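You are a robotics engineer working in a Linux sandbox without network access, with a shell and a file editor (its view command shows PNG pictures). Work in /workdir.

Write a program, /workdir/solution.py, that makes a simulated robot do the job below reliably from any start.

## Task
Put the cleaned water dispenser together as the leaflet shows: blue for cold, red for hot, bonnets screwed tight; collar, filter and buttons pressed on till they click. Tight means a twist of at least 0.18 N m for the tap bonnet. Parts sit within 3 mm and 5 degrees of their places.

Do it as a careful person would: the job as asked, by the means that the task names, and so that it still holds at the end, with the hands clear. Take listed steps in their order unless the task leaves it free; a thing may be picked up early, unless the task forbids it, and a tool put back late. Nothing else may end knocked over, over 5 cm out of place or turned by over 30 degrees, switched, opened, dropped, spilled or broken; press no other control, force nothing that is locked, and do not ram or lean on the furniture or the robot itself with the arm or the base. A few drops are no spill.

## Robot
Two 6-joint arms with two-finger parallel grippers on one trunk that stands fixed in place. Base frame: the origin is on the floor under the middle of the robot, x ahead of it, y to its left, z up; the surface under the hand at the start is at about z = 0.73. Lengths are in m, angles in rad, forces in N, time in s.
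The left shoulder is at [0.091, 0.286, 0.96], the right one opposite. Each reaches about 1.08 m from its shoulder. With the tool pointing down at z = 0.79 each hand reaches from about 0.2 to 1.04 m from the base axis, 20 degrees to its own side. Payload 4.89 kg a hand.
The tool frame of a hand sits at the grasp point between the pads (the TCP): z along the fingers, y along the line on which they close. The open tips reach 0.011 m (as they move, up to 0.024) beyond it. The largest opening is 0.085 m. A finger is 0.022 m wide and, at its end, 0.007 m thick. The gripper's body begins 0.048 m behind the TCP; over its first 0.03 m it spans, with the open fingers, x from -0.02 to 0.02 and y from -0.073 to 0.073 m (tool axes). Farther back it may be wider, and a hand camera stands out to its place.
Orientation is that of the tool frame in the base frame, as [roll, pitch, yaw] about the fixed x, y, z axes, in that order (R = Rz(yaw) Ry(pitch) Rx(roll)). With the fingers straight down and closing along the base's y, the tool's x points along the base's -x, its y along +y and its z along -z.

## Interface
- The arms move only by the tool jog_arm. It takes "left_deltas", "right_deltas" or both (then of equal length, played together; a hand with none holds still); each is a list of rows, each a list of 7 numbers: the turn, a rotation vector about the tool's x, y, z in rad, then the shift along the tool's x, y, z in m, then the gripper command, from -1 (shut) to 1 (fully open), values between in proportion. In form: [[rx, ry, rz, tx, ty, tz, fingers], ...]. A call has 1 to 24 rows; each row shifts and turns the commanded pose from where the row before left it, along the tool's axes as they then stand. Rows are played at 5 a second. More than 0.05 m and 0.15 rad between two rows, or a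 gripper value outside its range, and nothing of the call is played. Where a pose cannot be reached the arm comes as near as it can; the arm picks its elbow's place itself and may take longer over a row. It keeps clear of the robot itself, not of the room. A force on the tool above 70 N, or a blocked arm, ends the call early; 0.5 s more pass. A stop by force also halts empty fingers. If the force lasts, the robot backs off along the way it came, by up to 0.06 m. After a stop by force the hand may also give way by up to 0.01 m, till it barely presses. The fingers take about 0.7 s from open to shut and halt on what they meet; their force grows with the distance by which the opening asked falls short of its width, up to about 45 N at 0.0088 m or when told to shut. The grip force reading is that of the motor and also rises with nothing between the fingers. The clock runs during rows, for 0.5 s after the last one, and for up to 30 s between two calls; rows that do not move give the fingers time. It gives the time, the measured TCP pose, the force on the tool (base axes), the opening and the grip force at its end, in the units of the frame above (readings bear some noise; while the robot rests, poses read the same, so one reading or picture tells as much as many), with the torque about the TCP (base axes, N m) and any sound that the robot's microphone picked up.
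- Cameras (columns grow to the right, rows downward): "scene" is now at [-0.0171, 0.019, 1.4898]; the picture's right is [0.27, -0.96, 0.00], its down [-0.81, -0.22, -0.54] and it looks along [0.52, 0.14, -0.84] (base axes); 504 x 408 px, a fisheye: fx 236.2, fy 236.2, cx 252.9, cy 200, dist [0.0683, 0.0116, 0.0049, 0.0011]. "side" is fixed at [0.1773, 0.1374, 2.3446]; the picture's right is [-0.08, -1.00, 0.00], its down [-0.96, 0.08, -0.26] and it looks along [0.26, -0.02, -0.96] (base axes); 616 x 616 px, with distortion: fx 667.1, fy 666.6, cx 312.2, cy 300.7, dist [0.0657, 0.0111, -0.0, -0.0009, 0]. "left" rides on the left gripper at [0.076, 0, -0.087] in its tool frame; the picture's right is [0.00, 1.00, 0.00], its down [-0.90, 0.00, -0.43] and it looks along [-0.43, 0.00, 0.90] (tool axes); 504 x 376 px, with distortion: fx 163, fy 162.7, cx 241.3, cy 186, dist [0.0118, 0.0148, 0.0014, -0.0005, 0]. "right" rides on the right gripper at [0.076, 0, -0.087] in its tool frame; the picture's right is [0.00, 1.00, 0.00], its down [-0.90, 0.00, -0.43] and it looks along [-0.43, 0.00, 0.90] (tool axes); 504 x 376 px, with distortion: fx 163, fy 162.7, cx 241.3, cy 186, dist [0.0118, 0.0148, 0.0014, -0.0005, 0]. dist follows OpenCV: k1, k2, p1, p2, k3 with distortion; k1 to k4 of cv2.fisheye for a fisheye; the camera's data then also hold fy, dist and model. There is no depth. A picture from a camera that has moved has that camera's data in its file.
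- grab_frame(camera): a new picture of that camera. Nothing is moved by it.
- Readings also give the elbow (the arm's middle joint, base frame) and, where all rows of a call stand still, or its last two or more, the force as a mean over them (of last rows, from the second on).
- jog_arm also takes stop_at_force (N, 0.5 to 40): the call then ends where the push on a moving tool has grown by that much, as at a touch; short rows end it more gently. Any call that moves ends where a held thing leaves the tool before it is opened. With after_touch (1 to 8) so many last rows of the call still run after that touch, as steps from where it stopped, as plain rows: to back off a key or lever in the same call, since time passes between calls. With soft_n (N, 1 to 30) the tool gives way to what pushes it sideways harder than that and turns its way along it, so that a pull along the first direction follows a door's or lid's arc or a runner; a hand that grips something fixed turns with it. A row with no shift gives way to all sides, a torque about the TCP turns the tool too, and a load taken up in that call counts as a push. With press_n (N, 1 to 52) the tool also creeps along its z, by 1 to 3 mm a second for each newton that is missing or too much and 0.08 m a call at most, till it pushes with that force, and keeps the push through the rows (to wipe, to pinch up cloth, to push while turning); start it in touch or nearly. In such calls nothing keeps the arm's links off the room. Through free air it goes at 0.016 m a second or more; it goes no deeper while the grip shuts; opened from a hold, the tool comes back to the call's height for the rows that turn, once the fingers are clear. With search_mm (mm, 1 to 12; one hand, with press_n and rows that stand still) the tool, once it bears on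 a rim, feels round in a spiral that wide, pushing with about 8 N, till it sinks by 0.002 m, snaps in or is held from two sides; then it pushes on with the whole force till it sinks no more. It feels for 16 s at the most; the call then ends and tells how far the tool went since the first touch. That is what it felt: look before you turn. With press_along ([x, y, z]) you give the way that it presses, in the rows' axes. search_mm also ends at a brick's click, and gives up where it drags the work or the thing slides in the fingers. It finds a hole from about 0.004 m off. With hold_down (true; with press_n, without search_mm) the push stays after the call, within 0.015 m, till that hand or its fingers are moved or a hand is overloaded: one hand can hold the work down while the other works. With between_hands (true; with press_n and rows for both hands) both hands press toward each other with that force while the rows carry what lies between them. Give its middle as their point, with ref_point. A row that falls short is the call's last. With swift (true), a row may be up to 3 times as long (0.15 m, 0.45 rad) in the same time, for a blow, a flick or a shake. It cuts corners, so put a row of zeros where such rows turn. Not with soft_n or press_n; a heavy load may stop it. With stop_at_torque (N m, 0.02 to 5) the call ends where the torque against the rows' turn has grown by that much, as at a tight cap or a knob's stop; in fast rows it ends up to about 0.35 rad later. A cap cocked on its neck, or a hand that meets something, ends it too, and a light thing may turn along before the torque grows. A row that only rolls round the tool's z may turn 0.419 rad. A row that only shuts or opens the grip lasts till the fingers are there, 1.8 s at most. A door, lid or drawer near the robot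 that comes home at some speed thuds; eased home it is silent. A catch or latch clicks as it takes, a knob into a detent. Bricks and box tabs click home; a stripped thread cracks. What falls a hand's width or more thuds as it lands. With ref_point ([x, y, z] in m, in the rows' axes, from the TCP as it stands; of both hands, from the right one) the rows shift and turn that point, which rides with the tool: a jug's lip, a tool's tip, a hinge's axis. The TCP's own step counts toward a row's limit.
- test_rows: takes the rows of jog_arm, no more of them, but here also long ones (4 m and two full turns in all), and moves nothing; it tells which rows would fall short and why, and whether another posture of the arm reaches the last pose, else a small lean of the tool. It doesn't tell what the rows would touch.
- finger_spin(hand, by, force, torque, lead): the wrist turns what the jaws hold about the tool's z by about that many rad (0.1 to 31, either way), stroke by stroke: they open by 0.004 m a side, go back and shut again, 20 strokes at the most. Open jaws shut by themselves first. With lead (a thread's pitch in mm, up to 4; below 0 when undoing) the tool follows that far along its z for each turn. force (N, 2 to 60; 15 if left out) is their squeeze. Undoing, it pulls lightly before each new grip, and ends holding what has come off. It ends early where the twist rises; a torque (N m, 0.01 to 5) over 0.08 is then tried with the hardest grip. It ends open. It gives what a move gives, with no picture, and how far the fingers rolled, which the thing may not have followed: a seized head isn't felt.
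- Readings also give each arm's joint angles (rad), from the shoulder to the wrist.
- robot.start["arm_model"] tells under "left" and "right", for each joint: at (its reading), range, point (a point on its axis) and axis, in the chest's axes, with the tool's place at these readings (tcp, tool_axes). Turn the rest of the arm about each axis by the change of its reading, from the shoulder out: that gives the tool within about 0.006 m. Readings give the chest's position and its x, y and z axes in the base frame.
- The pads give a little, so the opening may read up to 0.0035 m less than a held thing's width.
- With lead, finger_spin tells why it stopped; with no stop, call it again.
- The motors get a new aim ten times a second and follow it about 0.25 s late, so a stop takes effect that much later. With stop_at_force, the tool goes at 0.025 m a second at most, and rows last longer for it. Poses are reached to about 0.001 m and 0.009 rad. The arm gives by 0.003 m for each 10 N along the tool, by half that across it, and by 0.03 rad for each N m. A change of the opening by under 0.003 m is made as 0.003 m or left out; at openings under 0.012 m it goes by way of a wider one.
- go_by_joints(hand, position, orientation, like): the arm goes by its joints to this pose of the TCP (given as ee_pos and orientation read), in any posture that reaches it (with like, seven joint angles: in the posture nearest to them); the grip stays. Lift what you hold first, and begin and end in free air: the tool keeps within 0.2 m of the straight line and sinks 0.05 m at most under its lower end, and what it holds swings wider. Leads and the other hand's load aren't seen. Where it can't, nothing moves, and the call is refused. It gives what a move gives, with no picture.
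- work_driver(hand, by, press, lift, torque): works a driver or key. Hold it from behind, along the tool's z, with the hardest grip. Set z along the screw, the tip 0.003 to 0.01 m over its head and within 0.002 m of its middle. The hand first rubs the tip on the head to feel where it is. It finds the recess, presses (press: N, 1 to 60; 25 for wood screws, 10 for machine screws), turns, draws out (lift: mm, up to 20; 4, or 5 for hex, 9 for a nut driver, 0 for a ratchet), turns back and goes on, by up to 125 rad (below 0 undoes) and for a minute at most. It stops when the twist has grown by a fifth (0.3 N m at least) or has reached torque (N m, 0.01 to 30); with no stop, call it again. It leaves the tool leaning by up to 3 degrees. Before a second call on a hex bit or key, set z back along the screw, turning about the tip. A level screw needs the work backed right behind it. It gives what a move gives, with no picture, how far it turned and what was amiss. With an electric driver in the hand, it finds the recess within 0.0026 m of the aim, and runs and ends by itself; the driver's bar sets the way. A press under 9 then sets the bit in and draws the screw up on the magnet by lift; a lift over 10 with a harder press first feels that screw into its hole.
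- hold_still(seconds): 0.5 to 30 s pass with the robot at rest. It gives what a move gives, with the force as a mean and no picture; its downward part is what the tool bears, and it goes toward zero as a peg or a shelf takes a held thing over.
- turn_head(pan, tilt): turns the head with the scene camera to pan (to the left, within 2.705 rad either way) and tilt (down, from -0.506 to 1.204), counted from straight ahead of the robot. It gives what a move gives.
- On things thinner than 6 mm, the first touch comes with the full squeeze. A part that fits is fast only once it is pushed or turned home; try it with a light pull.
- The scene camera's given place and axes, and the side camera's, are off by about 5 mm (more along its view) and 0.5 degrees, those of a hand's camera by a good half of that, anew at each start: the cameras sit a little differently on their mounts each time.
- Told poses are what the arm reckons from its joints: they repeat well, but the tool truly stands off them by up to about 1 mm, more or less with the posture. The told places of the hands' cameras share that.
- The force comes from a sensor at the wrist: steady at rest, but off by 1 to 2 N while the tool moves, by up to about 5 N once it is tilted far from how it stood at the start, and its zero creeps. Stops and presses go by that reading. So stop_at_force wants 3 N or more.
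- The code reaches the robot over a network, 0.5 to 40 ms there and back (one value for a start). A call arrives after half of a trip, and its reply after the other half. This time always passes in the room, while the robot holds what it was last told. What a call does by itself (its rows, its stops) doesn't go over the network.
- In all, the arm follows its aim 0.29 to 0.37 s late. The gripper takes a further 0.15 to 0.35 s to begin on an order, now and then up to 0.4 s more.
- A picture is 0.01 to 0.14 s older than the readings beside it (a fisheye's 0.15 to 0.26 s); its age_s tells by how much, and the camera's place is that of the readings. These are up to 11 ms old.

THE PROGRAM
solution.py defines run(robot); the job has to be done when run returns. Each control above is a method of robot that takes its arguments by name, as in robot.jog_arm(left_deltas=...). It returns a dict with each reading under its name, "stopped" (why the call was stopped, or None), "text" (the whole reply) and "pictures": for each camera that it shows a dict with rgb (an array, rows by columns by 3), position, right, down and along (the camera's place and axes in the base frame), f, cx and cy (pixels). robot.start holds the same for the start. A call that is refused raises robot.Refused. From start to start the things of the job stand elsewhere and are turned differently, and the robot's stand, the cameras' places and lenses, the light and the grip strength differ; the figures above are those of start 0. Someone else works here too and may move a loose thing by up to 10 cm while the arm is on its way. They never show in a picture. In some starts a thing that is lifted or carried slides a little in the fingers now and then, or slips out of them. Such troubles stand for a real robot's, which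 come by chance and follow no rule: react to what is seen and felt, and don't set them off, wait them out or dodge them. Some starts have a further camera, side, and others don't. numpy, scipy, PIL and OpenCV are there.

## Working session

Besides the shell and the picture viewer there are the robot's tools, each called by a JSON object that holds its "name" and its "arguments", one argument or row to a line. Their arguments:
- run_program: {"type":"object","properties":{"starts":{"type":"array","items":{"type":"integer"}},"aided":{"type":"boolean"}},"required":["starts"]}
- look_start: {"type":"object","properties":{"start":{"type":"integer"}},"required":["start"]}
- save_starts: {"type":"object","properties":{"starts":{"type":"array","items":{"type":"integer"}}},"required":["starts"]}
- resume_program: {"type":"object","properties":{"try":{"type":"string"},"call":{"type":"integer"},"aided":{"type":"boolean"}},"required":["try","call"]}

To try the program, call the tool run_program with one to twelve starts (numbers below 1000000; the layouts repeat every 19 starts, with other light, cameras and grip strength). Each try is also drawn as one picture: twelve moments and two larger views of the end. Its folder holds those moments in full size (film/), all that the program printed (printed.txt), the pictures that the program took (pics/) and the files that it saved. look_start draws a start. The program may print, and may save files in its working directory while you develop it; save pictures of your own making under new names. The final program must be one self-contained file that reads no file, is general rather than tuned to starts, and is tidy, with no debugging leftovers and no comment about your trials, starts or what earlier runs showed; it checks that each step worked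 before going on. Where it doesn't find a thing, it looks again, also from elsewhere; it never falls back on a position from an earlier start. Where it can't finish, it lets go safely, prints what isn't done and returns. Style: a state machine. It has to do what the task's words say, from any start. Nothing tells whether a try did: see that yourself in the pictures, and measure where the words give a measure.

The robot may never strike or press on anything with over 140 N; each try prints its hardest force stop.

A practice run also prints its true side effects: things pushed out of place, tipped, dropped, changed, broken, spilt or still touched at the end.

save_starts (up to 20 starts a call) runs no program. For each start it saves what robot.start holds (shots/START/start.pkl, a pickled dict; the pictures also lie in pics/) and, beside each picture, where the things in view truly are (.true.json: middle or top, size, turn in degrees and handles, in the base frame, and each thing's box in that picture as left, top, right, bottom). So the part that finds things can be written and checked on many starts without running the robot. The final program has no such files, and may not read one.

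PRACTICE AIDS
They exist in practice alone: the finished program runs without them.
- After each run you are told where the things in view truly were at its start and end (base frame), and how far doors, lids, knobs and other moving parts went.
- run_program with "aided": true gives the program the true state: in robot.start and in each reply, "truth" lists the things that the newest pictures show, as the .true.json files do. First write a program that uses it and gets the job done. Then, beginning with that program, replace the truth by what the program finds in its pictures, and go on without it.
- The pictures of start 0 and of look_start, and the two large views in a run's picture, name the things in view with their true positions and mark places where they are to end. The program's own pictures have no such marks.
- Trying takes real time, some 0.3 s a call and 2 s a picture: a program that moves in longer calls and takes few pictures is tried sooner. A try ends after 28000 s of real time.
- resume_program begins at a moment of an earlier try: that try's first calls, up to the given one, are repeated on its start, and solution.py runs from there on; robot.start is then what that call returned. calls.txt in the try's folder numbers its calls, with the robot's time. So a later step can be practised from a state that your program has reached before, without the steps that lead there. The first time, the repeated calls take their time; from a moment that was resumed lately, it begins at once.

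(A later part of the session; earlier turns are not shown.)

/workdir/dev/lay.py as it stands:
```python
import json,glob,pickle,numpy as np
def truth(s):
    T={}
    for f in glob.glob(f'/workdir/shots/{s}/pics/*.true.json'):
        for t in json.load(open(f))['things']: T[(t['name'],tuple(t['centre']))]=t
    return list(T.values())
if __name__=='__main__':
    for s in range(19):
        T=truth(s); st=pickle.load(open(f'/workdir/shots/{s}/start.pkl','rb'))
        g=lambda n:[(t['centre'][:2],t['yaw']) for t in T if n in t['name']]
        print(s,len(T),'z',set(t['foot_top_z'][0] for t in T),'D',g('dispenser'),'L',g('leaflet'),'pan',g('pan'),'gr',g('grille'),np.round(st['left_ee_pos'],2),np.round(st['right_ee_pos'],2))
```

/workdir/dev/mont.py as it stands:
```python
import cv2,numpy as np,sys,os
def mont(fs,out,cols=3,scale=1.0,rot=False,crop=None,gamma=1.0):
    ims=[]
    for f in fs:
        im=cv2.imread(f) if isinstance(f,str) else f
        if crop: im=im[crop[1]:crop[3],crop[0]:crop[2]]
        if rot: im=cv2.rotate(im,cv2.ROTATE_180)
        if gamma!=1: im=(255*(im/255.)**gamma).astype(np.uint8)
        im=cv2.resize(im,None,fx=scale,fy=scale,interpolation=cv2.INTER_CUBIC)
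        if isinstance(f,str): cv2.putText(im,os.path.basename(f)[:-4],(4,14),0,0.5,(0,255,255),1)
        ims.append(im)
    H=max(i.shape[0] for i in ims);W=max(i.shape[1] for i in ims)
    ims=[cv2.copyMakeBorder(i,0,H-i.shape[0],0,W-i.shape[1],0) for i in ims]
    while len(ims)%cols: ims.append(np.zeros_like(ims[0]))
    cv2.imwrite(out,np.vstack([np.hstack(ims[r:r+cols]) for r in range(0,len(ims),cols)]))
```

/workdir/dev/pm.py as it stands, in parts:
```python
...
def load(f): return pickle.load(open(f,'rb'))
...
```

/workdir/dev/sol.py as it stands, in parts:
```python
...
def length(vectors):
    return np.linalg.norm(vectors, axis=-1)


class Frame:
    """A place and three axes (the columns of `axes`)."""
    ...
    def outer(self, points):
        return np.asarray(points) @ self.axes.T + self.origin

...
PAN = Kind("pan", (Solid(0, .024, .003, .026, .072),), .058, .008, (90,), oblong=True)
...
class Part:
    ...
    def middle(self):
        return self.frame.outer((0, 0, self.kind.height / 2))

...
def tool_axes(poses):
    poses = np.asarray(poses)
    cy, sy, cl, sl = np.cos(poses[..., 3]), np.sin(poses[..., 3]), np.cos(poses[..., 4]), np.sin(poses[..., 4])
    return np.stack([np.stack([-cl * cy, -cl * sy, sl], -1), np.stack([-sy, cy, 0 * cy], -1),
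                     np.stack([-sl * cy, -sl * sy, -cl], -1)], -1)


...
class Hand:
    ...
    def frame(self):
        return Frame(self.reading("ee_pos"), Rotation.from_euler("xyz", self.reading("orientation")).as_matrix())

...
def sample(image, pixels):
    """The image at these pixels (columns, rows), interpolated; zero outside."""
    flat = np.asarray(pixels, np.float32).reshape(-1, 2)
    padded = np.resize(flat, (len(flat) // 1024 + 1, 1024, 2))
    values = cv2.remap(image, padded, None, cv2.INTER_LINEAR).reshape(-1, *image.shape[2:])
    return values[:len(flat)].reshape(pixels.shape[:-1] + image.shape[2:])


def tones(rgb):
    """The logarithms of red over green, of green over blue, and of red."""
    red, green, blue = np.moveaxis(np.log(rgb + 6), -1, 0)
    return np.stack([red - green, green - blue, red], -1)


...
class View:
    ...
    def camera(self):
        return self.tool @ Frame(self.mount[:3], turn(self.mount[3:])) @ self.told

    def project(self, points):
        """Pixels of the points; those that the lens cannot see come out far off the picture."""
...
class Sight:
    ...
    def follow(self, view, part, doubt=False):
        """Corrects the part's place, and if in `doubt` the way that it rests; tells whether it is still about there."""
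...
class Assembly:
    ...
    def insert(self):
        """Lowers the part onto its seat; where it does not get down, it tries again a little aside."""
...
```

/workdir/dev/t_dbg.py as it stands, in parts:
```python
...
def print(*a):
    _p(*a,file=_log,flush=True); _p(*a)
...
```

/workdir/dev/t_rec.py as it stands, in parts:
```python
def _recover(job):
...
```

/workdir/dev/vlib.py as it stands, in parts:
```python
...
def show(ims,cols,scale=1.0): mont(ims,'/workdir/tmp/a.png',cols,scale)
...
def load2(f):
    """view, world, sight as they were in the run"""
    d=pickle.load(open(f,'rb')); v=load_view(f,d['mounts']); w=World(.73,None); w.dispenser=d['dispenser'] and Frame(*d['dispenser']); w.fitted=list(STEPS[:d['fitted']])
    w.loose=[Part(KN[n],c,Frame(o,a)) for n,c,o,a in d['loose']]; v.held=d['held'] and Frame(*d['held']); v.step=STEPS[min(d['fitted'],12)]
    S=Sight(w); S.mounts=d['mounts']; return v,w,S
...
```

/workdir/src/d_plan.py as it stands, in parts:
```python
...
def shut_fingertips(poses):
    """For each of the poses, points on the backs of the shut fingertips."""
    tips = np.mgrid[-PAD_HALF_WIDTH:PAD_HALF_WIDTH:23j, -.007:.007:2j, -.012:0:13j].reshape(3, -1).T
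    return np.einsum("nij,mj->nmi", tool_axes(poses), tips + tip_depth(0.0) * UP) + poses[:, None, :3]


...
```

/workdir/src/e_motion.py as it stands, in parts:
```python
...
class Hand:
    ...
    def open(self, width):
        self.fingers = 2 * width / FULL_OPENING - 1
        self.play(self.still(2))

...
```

View /workdir/tmp/a.png

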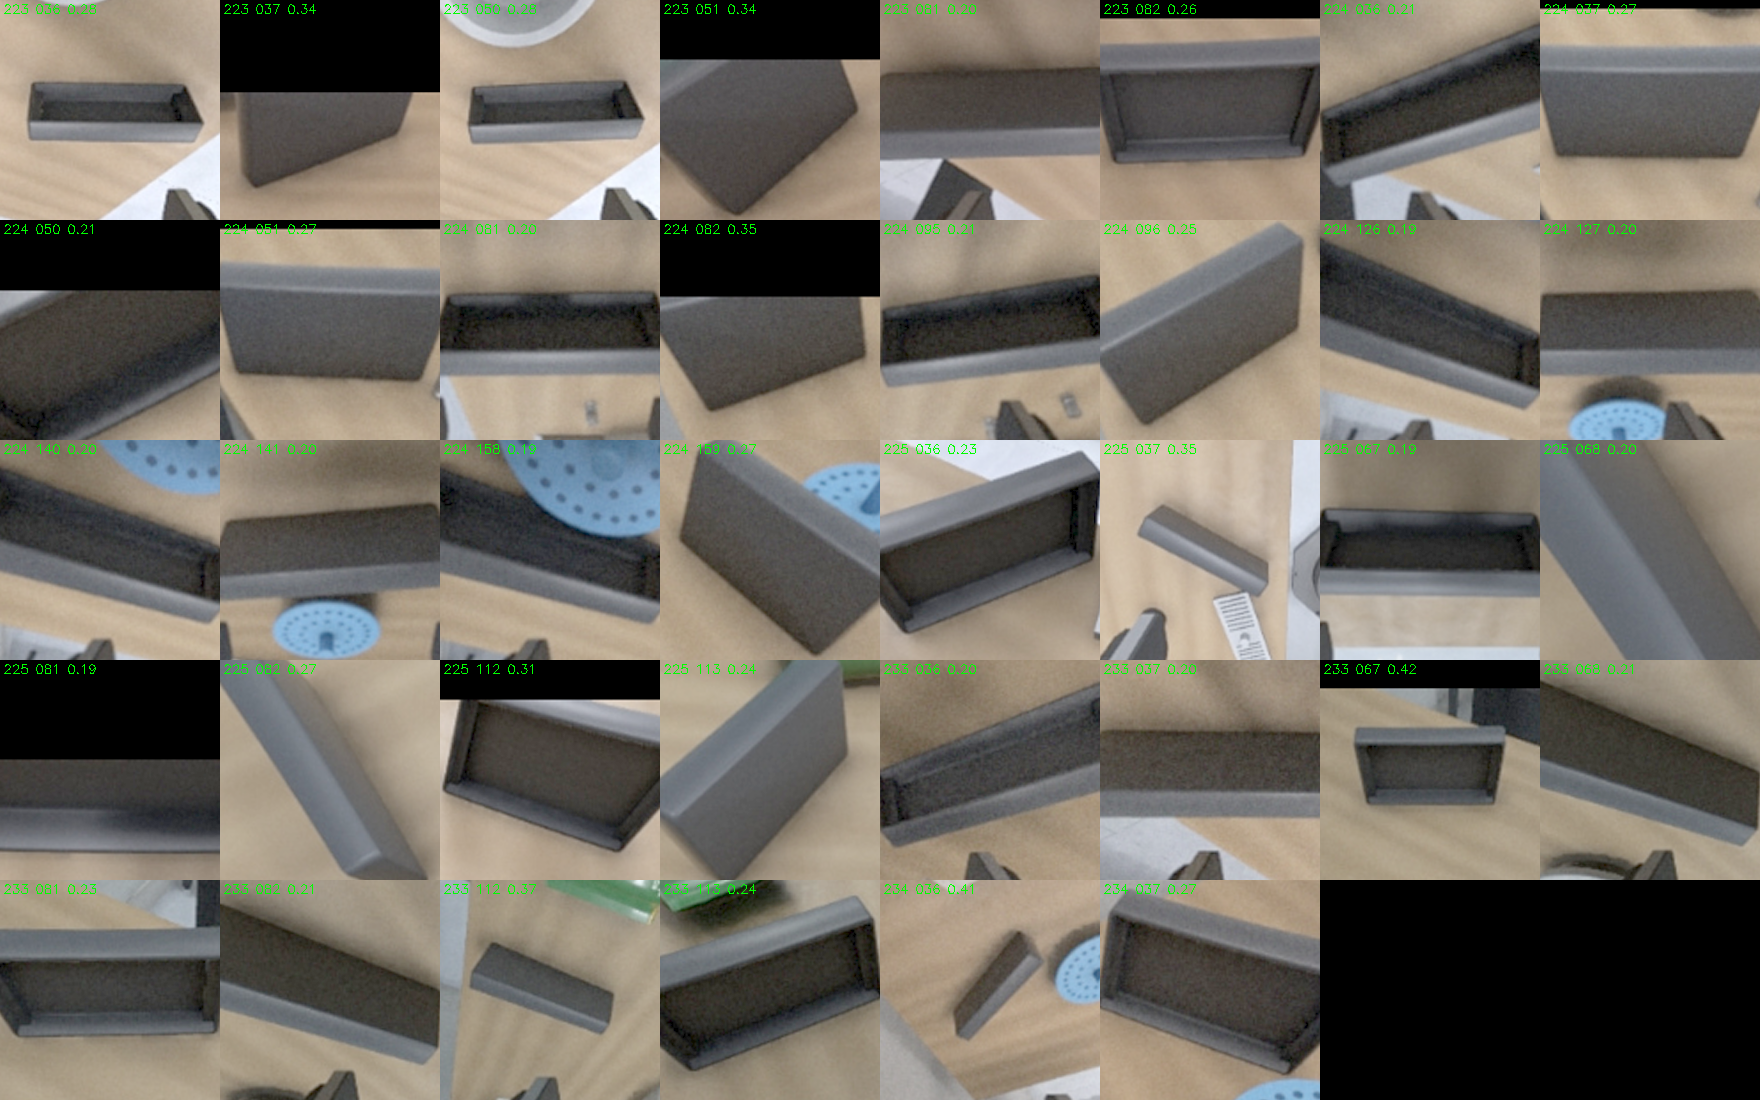

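```bash
cd /workdir; grep -n "def " src/d_plan.py; sed -n '/def viewpoints/,/^    def [a-z_]*(self.*$/p' src/d_plan.py; sed -n '/def nudges/,/def shoves/p' src/d_plan.py
```

```text
23:def taking_width(grasp):
27:def leaving_width(grasp):
31:def lean_cost(lean):
36:def upright_grasp(width, tips, lean, yaw=0.0, x=0.0, y=0.0):
42:def holding_poses(foot, yaws, grasp, tilt=0.0):
53:def pressing_pose(top, yaw, lean):
61:def shut_fingertips(poses):
67:def part_yaws(kind, frame):
72:def moving_grasps(kind):
78:def spare_grasps(kind, tilt, final):
90:def fitting_grasps(kind):
100:def turning_grasps(kind, tilt, final):
123:def span(a, b):
129:def fine_line(a, b, spacing=0.008):
136:    def __init__(self, world, arms, resting):
140:    def spheres(self, side, poses, hand):
147:    def examine(self, side, poses, opening, load=None, without=None):
165:    def robot_gap(self, side, centres, radii, hand_size):
167:        def between(points, sizes, others, other_sizes):
179:    def descent_cost(self, side, poses, height, opening, without=None):
188:    def table_option(self, side, part, frame, grasp):
195:    def seat_option(self, side, step, part, grasp):
209:    def stroke_room(self, side, step, yaw, grasp, part, gap):
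216:    def carries(self, step, parts, leeway):
234:    def clearings(self, parts):
236:        def gap(other):
244:    def free_spots(self, part):
257:    def takes(self, part, frame, final):
268:    def moves(self, part, takes, final, onward=lambda frame: 0.0):
283:    def handovers(self, part, fits):
285:        def standing(frame):
295:    def viewpoints(self, targets, sides, yaws=YAWS[::3], facing=UP):
317:    def nudges(self, contact, outward, travel, leeway, without):
333:    def ways_out(self, part):
347:    def shoves(self, part):
369:    def route(self, side, start, goal, opening, load=None, without=None):
376:        def clear(a, b, margin):
396:    def explore(self, start, goal, clear):
    def viewpoints(self, targets, sides, yaws=YAWS[::3], facing=UP):
        """Sides and poses, best first, from which a camera sees the targets from near by, and from `facing`."""
        targets = targets[::len(targets) // 16 + 1]
        eyes = targets.mean(0) + np.mgrid[-.3:.31:.06, -.3:.31:.06, .14:.45:.06].reshape(3, -1).T
        rays = targets - eyes[:, None]
        sighted = self.world.in_line_of_sight(np.repeat(eyes, len(targets), 0), np.tile(targets, (len(eyes), 1)))
        square_on = np.maximum(-rays @ facing / length(rays), 0) ** 2
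        worth = sighted.reshape(len(eyes), -1) * square_on / (length(rays) + 0.2)
        options = []
        for yaw, lean in itertools.product(yaws, (-0.4, 0.0, 0.4, 0.8)):
            axes = tool_axes((0, 0, 0, yaw, lean))
            x, y, z = np.moveaxis(rays @ axes, -1, 0)
            framed = (np.abs(x) < 0.45 * z) & (np.abs(y) < 0.8 * z)
            gain = np.sum(worth * framed * z / length(rays), 1) * (1 - 0.15 * abs(lean))
            poses = np.c_[eyes - axes @ CAMERA, np.tile((yaw, lean), (len(eyes), 1))]
            for side in sides:
                able = np.flatnonzero((gain > 0) & (self.arms[side].solve(poses)["ease"] > 0.1))
                able = able[np.argsort(-gain[able])[:30]]
                able = able[self.examine(side, poses[able], FULL_OPENING)[0] > 0.03]
                options += [(gain[i], side, self.arms[side].unwound(poses[i])) for i in able[:1]]
        return [(side, pose) for _, side, pose in sorted(options, key=lambda option: -option[0])]

    def nudges(self, contact, outward, travel, leeway, without):
    def nudges(self, contact, outward, travel, leeway, without):
        """Side and first pose, best first, for shut fingers to push inward at `contact`, or within `leeway` of it."""
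        options = []
        for side, arm in self.arms.items():
            poses = np.vstack([holding_poses(contact, YAWS, upright_grasp(0, 0, lean))
                               for lean in (-0.4, 0.4, *STEEP_LEANS)])
            points = shut_fingertips(poses) - contact
            foremost = np.where(points[..., 2] < 0.004, points @ outward, 1.0).argmin(1)
            poses[:, :3] -= points[np.arange(len(poses)), foremost] * (1, 1, 0)
            for aside in np.linspace(-leeway, leeway, 5):
                moved = poses + np.r_[aside * np.cross(UP, outward), 0, 0]
                cost = self.descent_cost(side, moved, 0.02, 0.0, without) + 60 * abs(aside)
                cost += self.examine(side, moved - np.r_[travel * outward, 0, 0], 0.0, without=without)[1]
                options += [(cost[i], side, arm.unwound(moved[i])) for i in np.argsort(cost)[:2] if cost[i] < np.inf]
        return [(side, pose) for _, side, pose in sorted(options, key=lambda option: option[0])]

    def ways_out(self, part):
        """Straight shifts, best first, that take the part to where it has more room and brush nothing on the way."""
        world, steps, ways = self.world, np.arange(0, 0.3, 0.01), []
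        body = np.maximum(part.corners[::4], (-1, -1, part.ground + 0.005))
        for yaw in world.dispenser.yaw + YAWS[::3]:
            shifts = np.outer(steps, turn_z(yaw)[:, 0])
            points = (body + shifts[:, None]).reshape(-1, 3)
            room = np.minimum(world.from_things(points, part, 0.06), world.clutter.distance(points))
            room = np.minimum(room.reshape(len(steps), -1).min(1), 0.06)
            able = (room > min(room[0], 0.004) - 0.002) & (world.clutter.inland(part.middle + shifts) > 0.04)
            gain = (room - room[0] - 0.1 * steps) * np.logical_and.accumulate(able)
            ways += [(gain.max(), shifts[gain.argmax()])] if gain.max() > 0.005 else []
        return [shift for _, shift in sorted(ways, key=lambda way: -way[0])]

    def shoves(self, part):
```

```bash
cd /workdir; cat > dev/m22.py <<'EOF'
import sys; sys.path.insert(0,'dev')
from vlib import *
ims=[]
for d in sorted(glob.glob('runs/052_*')):
    fs=sorted(glob.glob(d+'/*_tip_back_pan.pkl'))
    for f0,f1 in zip(fs[::2],fs[1::2]):
        v0,w,S=load2(f0); v1,_,_=load2(f1); pan=[p for p in w.loose if p.kind is PAN][0]
        S.follow(v0,pan); S.follow(v1,pan)
        sg=np.sign(pan.frame.axes[2,0])
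        for v,z in ((v0,0),(v1,PAN.height)):
            face=np.moveaxis(np.mgrid[.035*sg:-.035*sg:70j,-.085:.085:170j,z:z:1j],0,-1)[:,:,0]
            im=sample(v.rgb,v.project(pan.frame.outer(face)))[...,::-1]
            im=(255*np.clip(im/140.,0,1)**.7).astype(np.uint8); im=cv2.resize(im,None,fx=1.4,fy=1.8)
            e=v.camera.origin-pan.middle
            cv2.putText(im,d[-3:]+' '+v.name[:3]+f' f{abs(e@pan.frame.axes[:,2])/length(e):.2f}',(3,11),0,.42,(0,255,0)); ims.append(im)
print(len(ims)); show(ims,6)
EOF
python dev/m22.py
```

```text
38
```

View /workdir/tmp/a.png

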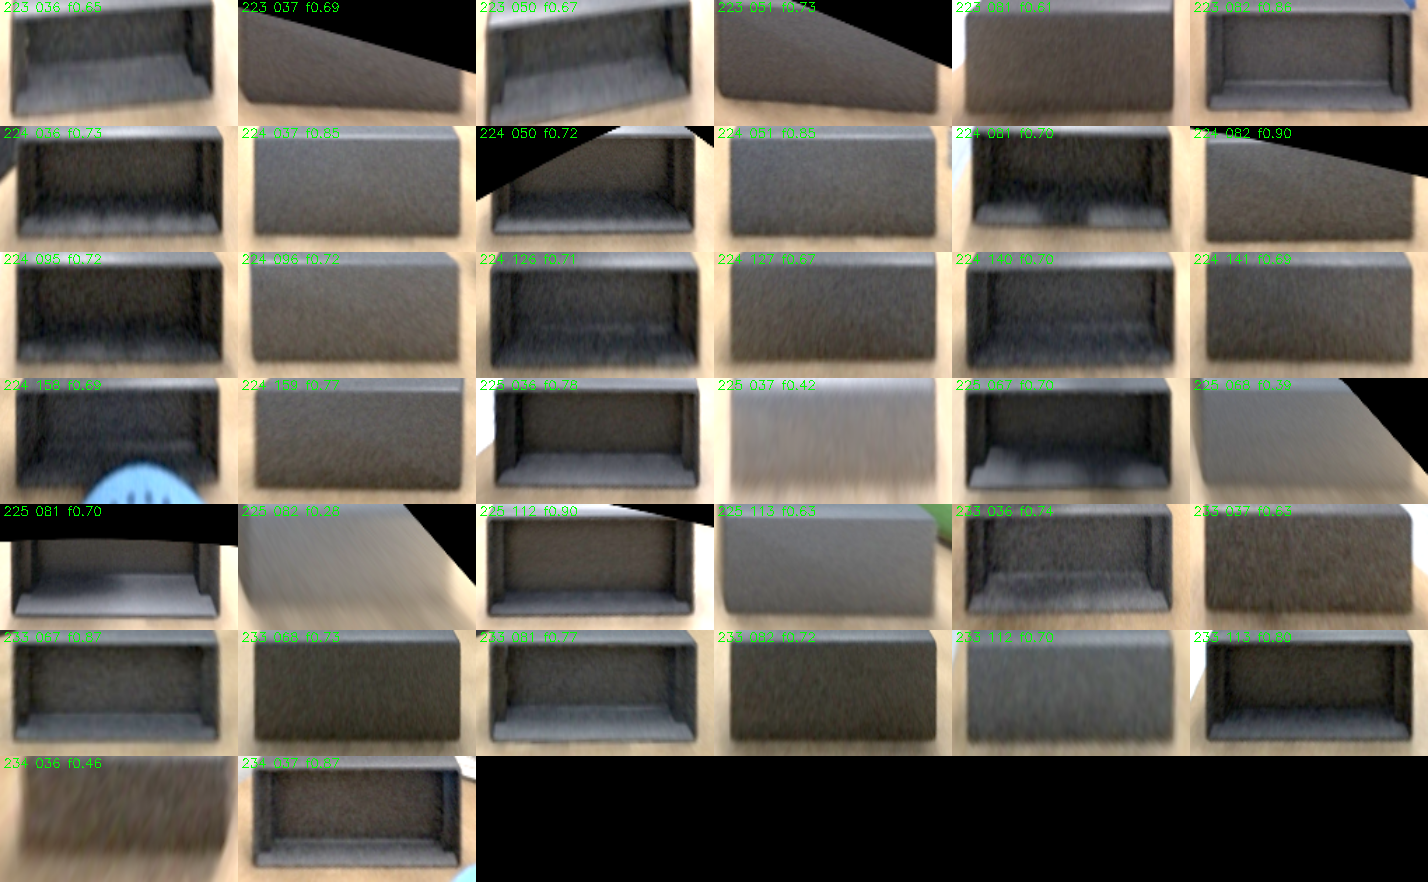

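```bash
cd /workdir; cat > dev/m23.py <<'EOF'
import sys; sys.path.insert(0,'dev')
from vlib import *
opens='0 0 1 0 0 0 0 0 0 0 0 0 0 0 0 0 0 1 1'.split(); k=0
def measure(S,v,pan,z):
    face=pan.frame.outer(np.mgrid[-.024:.024:13j,-.05:.05:26j,z:z:1j].reshape(3,-1).T)
    px=v.project(face); ok=sample(v.free,px)>.99
    t=tones(sample(v.rgb,px[ok])); warm=t[:,0]+t[:,1]; h=face[ok,2]-pan.middle[2]
    lo,hi=h<-.012,h>-.004
    return np.polyfit(h,warm,1)[0]*.05, np.median(warm[hi])-np.median(warm[lo]), ok.mean()
for d in sorted(glob.glob('runs/052_*')):
    fs=sorted(glob.glob(d+'/*_tip_back_pan.pkl'))
    for f0,f1 in zip(fs[::2],fs[1::2]):
        v0,w,S=load2(f0); v1,_,_=load2(f1); pan=[p for p in w.loose if p.kind is PAN][0]
        S.follow(v0,pan); S.follow(v1,pan)
        m=[measure(S,v,pan,z) for v,z in ((v0,0),(v1,PAN.height))]; o=int(opens[k]); k+=1
        print(d[-3:],v0.name[:3],'open',np.array(m[o]),'plain',np.array(m[1-o]))
EOF
python dev/m23.py; grep -n -A6 -E "hollow" runs/052_start22[45]/log.txt runs/052_start233/log.txt | grep -E "hollow|SEARCHED|in tip" | cut -c1-200 | head -5
```

```text
223 036 open [-0.01  0.04  1.  ] plain [-0.29 -0.09  0.71]
223 050 open [0.08 0.08 1.  ] plain [-0.31 -0.16  0.89]
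223 081 open [0.2  0.14 1.  ] plain [-0.18 -0.08  1.  ]
224 036 open [0.37 0.24 1.  ] plain [-0.32 -0.19  1.  ]
224 050 open [0.43 0.28 0.91] plain [-0.29 -0.18  1.  ]
224 081 open [0.13 0.14 1.  ] plain [-0.34 -0.18  0.87]
224 095 open [0.42 0.28 1.  ] plain [-0.3  -0.16  1.  ]
224 126 open [0.23 0.15 1.  ] plain [-0.42 -0.25  1.  ]
224 140 open [0.2  0.14 1.  ] plain [-0.39 -0.22  1.  ]
224 158 open [0.07 0.02 0.8 ] plain [-0.39 -0.22  0.94]
225 036 open [0.43 0.28 1.  ] plain [-0.33 -0.19  1.  ]
225 067 open [0.28 0.15 1.  ] plain [-0.24 -0.14  0.97]
225 081 open [0.43 0.23 0.77] plain [-0.22 -0.13  0.99]
225 112 open [0.51 0.38 1.  ] plain [-0.19 -0.09  1.  ]
233 036 open [0.08 0.07 1.  ] plain [-0.22 -0.12  1.  ]
233 067 open [0.37 0.25 1.  ] plain [-0.18 -0.11  1.  ]
233 081 open [0.38 0.24 1.  ] plain [-0.19 -0.11  1.  ]
233 112 open [0.57 0.42 1.  ] plain [-0.19 -0.07  1.  ]
234 036 open [0.38 0.28 1.  ] plain [-0.2  -0.14  1.  ]
runs/052_start224/log.txt:16:   hollow 1.4153001 0.4095292 -0.9999836676112349
runs/052_start224/log.txt-17-   in tip_back call 75 pic 37 at t 268 D [ 162.1 -241.1   73.4] w 0.0 []
runs/052_start224/log.txt-19-SEARCHED t 336 views 12 parts 13 D err [-0.6 -0.3  0. ] ['baf 0.87', 'col 0.81', 'fil 0.81', 'gri 0.80', 'bon 0.75', 'but 0.73', 'pan90 0.81', 'but 0.64', 'bon 0.57', 'val
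runs/052_start224/log.txt:22:   hollow 1.3339593 0.385386 -0.9986012698417547
runs/052_start224/log.txt-23-   in tip_back call 108 pic 51 at t 383 D [ 174.5 -218.9   72.2] w 0.0 []
```

```bash
cd /workdir; cat > dev/m24.py <<'EOF'
import sys; sys.path.insert(0,'dev')
from vlib import *
for d in sorted(glob.glob('runs/052_*')):
    fs=sorted(glob.glob(d+'/*_tip_back_pan.pkl'))
    for f in fs[1::2]:
        n=os.path.basename(f)[:3]; D=pickle.load(open(f'{d}/world_{n}_recover.pk','rb'))
        pan=[Frame(o,a) for nm,c,o,a in D['loose'] if nm=='pan'][0]; out=pan.axes[:,2]
        side=min(D['poses'],key=lambda s:length(D['poses'][s][:3]-pan.origin)); p=D['poses'][side]; A=tool_axes(p)
        nxt=[g for g in sorted(glob.glob(d+'/world_*_search.pk')) if os.path.basename(g)[6:9]>n][0]
        after=[Frame(o,a) for nm,c,o,a in pickle.load(open(nxt,'rb'))['loose'] if nm=='pan'][0]
        print(d[-3:],n,'z.out %.2f x.out %.2f y.out %.2f lean %.0f'%(A[:,2]@out,A[:,0]@out,A[:,1]@out,np.degrees(p[4])),'after tilt %.0f moved %.0f'%(np.degrees(after.tilt),(after.origin-pan.origin)@out*1e3))
EOF
python dev/m24.py; cat src/e_motion.py | sed -n 1,124p
```

```text
223 037 z.out 0.20 x.out -0.48 y.out -0.85 lean -23 after tilt 90 moved -28
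223 051 z.out -0.05 x.out -0.13 y.out -0.99 lean 23 after tilt 0 moved -27
223 082 z.out 0.24 x.out 0.56 y.out -0.79 lean 23 after tilt 0 moved -33
224 037 z.out -0.13 x.out -0.32 y.out 0.94 lean 23 after tilt 90 moved -5
224 051 z.out -0.39 x.out -0.38 y.out 0.84 lean 45 after tilt 0 moved -25
224 082 z.out 0.00 x.out 0.00 y.out -1.00 lean 45 after tilt 90 moved -31
224 096 z.out 0.03 x.out 0.03 y.out 1.00 lean 45 after tilt 0 moved -28
224 127 z.out 0.39 x.out 0.92 y.out -0.01 lean 23 after tilt 90 moved -31
224 141 z.out 0.39 x.out 0.92 y.out -0.10 lean 23 after tilt 90 moved -30
224 159 z.out -0.39 x.out -0.91 y.out 0.12 lean 23 after tilt 0 moved -30
225 037 z.out -0.55 x.out -0.39 y.out 0.74 lean 55 after tilt 0 moved -31
225 068 z.out -0.20 x.out -0.48 y.out 0.86 lean 23 after tilt 90 moved -5
225 082 z.out -0.25 x.out -0.60 y.out 0.76 lean 23 after tilt 0 moved -29
225 113 z.out -0.30 x.out -0.71 y.out 0.64 lean 23 after tilt 0 moved -29
233 037 z.out 0.31 x.out -0.71 y.out 0.63 lean -23 after tilt 0 moved -29
233 068 z.out -0.19 x.out -0.46 y.out 0.87 lean 23 after tilt 90 moved -8
233 082 z.out -0.24 x.out -0.57 y.out 0.78 lean 23 after tilt 0 moved -27
233 113 z.out -0.11 x.out -0.11 y.out -0.99 lean 45 after tilt 0 moved -28
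234 037 z.out 0.06 x.out 0.14 y.out -0.99 lean 23 after tilt 0 moved -27


# ------------------------------------------------------------------------------------------------
# Moving the hands
# ------------------------------------------------------------------------------------------------

class Link:
    """Calls the robot, and keeps its latest readings and the sounds that it has heard."""

    def __init__(self, robot):
        self.robot, self.reply, self.sounds = robot, robot.start, []

    def call(self, control, **arguments):
        try:
            self.reply = getattr(self.robot, control)(**arguments)
        except self.robot.Refused as refusal:
            raise Trouble(f"{control} was refused: {refusal}")
        self.sounds += [line for line in self.reply["text"].splitlines() if line.startswith("heard")]
        return self.reply


class Hand:
    """One arm with its gripper. Every move starts from the measured pose."""

    def __init__(self, link, side):
        self.link, self.side = link, side
        self.model = ArmModel(link.robot.start["arm_model"][side], link.robot.start["chest position"])
        self.fingers = 2 * min(self.width / FULL_OPENING, 1.0) - 1

    def reading(self, name):
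        return np.array(self.link.reply[f"{self.side}_{name}"], float)

    @property
    def width(self):
        return float(self.reading("gripper_width"))

    @property
    def frame(self):
        return Frame(self.reading("ee_pos"), Rotation.from_euler("xyz", self.reading("orientation")).as_matrix())

    @property
    def pose(self):
        frame = self.frame
        return self.model.unwound([*frame.origin, frame.yaw, np.arctan2(frame.axes[2, 0], -frame.axes[2, 2])])

    def picture(self):
        return self.link.robot.grab_frame(camera=self.side)["pictures"][self.side]

    def rows(self, frames):
        steps = (a.inverse() @ b for a, b in zip([self.frame] + frames, frames))
        return [[*Rotation.from_matrix(step.axes).as_rotvec().tolist(), *step.origin.tolist(), float(self.fingers)]
                for step in steps]

    def play(self, rows, **options):
        """Plays the rows; returns why they were stopped, or None."""
        for first in range(0, len(rows), 24):
            stopped = self.link.call("jog_arm", **{f"{self.side}_deltas": rows[first:first + 24]}, **options)["stopped"]
            if stopped and "left the tool" in stopped:
                raise Slip("it slipped out of the fingers")
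            if stopped:
                return stopped
        return None

    def still(self, count):
        return [[0.0] * 6 + [float(self.fingers)]] * count

    def trace(self, waypoints, stride):
        """Tool frames along straight lines through the waypoints, `stride` apart at most."""
        frames, last = [], self.pose
        for pose in waypoints:
            count = max(span(last, pose) / stride, np.abs(pose[3:] - last[3:]).sum() / 0.13)
            frames += [tool_frame(p) for p in chain(last, pose, int(count) + 2)[1:]]
            last = pose
        return frames

    def can_follow(self, waypoints):
        frames = self.trace(waypoints, 0.04)
        picked = [frames[k] for k in np.unique(np.linspace(0, len(frames) - 1, 24).round().astype(int))]
        try:
            return "short" not in self.link.robot.test_rows(**{f"{self.side}_deltas": self.rows(picked)})["text"]
        except self.link.robot.Refused:
            return False

    def move(self, waypoints, stride=0.025):
        """Goes through free air, and comes to rest."""
        stopped = self.play(self.rows(self.trace(waypoints, stride)) + self.still(2))
        if stopped or span(self.pose, waypoints[-1]) > 0.012:
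            raise Trouble(f"the {self.side} hand did not get there: {stopped or 'out of reach'}")

    def shift(self, offset, stride=0.01):
        frame, count = self.frame, int(length(offset) / stride) + 1
        return self.rows([Frame(at, frame.axes) for at in chain(frame.origin, frame.origin + offset, count + 1)[1:]])

    def rise(self, height):
        stopped = height and self.play(self.shift(height * UP) + self.still(2))
        if stopped:
            raise Trouble(f"the {self.side} hand could not rise: {stopped}")

    def settle(self, pose, tolerance=0.0003):
        """Comes to the pose finely. The joints have play, so each try ends on the same way down."""
        radial = (pose[:3] - self.model.base) * (1, 1, 0)
        aside = np.r_[np.cross(UP, radial) * 0.002 / length(radial), 0, 0]
        for _ in range(5):
            self.move([raised(pose, 0.007) + aside, raised(pose, 0.004), raised(pose, 0.0015), pose], 0.006)
            if length(self.pose[:2] - pose[:2]) < tolerance:
                break

    def feel(self, offset, force=4.0, stride=0.003):
        """Moves by the offset unless it meets something on the way; tells whether it did."""
        stopped = self.play(self.shift(offset, stride), stop_at_force=force)
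        if stopped and "as was asked" not in stopped:
            raise Trouble(f"the {self.side} hand was stopped: {stopped}")
        return bool(stopped)

    def press(self, force, rows=None, **options):
        """Pushes straight down with this force."""
        return self.play(rows or self.still(5), press_n=force, press_along=(-self.frame.axes[2]).tolist(), **options)

    def open(self, width):
        self.fingers = 2 * width / FULL_OPENING - 1
        self.play(self.still(2))

    def shut(self):
        self.open(0.0)
```

```bash
cd /workdir; ls runs/052_start225 | grep -v -E "pkl|\.pk$"; sed -n 140,156p runs/052_start225/calls.txt | cut -c1-260; echo; sed -n 180,192p runs/052_start225/calls.txt | cut -c1-260; cat > dev/m25.py <<'EOF'
import sys; sys.path.insert(0,'dev')
from vlib import *
for d in sorted(glob.glob('runs/052_*')):
    fs=sorted(glob.glob(d+'/*_tip_back_pan.pkl'))
    for f in fs[1::2]:
        n=os.path.basename(f)[:3]; D=pickle.load(open(f'{d}/world_{n}_recover.pk','rb'))
        pan=[Frame(o,a) for nm,c,o,a in D['loose'] if nm=='pan'][0]; out=pan.axes[:,2]
        side=min(D['poses'],key=lambda s:length(D['poses'][s][:3]-pan.origin)); p=D['poses'][side]
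        tips=shut_fingertips(p[None])[0]-pan.outer((0,0,.012)); 
        print(d[-3:],n,'tcp out %.1f z %.1f'%((p[:3]-pan.outer((0,0,.012)))@out*1e3,(p[2]-.73)*1e3),'foremost %.1f lowest %.1f'%((tips@out).min()*1e3,tips[:,2].min()*1e3+29))
EOF
python dev/m25.py; sed -n 50,66p src/d_plan.py
```

```text
calls.txt
film
film.png
log.txt
printed.txt
solution.py
140 244.3 s test_rows
141 248.6 s jog_arm
142 248.6 s test_rows
143 254.1 s jog_arm
144 257.6 s jog_arm
145 257.6 s grab_frame
146 258.0 s test_rows
147 263.4 s jog_arm
148 266.3 s jog_arm
149 266.3 s grab_frame
150 269.1 s jog_arm
151 269.1 s test_rows
152 274.6 s jog_arm
153 276.7 s jog_arm
154 278.7 s jog_arm
155 282.2 s jog_arm
156 284.1 s jog_arm

180 320.5 s jog_arm
181 320.5 s grab_frame
182 320.5 s test_rows
183 324.8 s jog_arm
184 324.9 s test_rows
185 327.9 s jog_arm
186 327.9 s grab_frame
187 328.0 s test_rows
188 331.2 s jog_arm
189 331.3 s grab_frame
190 331.3 s test_rows
191 336.8 s jog_arm
192 337.6 s jog_arm
223 037 tcp out -7.7 z 73.7 foremost -16.5 lowest 47.1
223 051 tcp out -5.7 z 74.1 foremost -15.4 lowest 47.5
223 082 tcp out -8.9 z 74.5 foremost -17.8 lowest 47.9
224 037 tcp out -5.8 z 73.4 foremost -19.1 lowest 46.8
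224 051 tcp out -1.8 z 72.2 foremost -21.2 lowest 47.3
224 082 tcp out -7.9 z 71.7 foremost -14.9 lowest 46.8
224 096 tcp out -9.2 z 71.7 foremost -16.1 lowest 46.9
224 127 tcp out -11.9 z 73.0 foremost -17.3 lowest 46.4
224 141 tcp out -11.2 z 73.7 foremost -17.3 lowest 47.1
224 159 tcp out -5.8 z 73.6 foremost -26.1 lowest 47.0
225 037 tcp out 0.7 z 69.5 foremost -22.1 lowest 46.6
225 068 tcp out -3.5 z 73.5 foremost -19.6 lowest 46.9
225 082 tcp out -4.4 z 73.5 foremost -22.5 lowest 46.9
225 113 tcp out -4.0 z 72.8 foremost -23.5 lowest 46.2
233 037 tcp out -8.3 z 73.3 foremost -16.7 lowest 46.7
233 068 tcp out -5.1 z 73.0 foremost -20.8 lowest 46.4
233 082 tcp out -3.3 z 72.7 foremost -21.1 lowest 46.1
233 113 tcp out -5.3 z 71.9 foremost -16.1 lowest 47.0
234 037 tcp out -7.7 z 73.1 foremost -15.4 lowest 46.5
    return poses


def pressing_pose(top, yaw, lean):
    """The pose in which the lowest edge of the shut fingertips rests on this point."""
    pose = np.array([0, 0, 0, yaw, lean])
    edge = -PAD_HALF_WIDTH * np.sign(lean) if abs(lean) > 0.05 else 0.0
    pose[:3] = top - tool_axes(pose) @ (edge, 0, tip_depth(0.0))
    return pose


def shut_fingertips(poses):
    """For each of the poses, points on the backs of the shut fingertips."""
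    tips = np.mgrid[-PAD_HALF_WIDTH:PAD_HALF_WIDTH:23j, -.007:.007:2j, -.012:0:13j].reshape(3, -1).T
    return np.einsum("nij,mj->nmi", tool_axes(poses), tips + tip_depth(0.0) * UP) + poses[:, None, :3]
```

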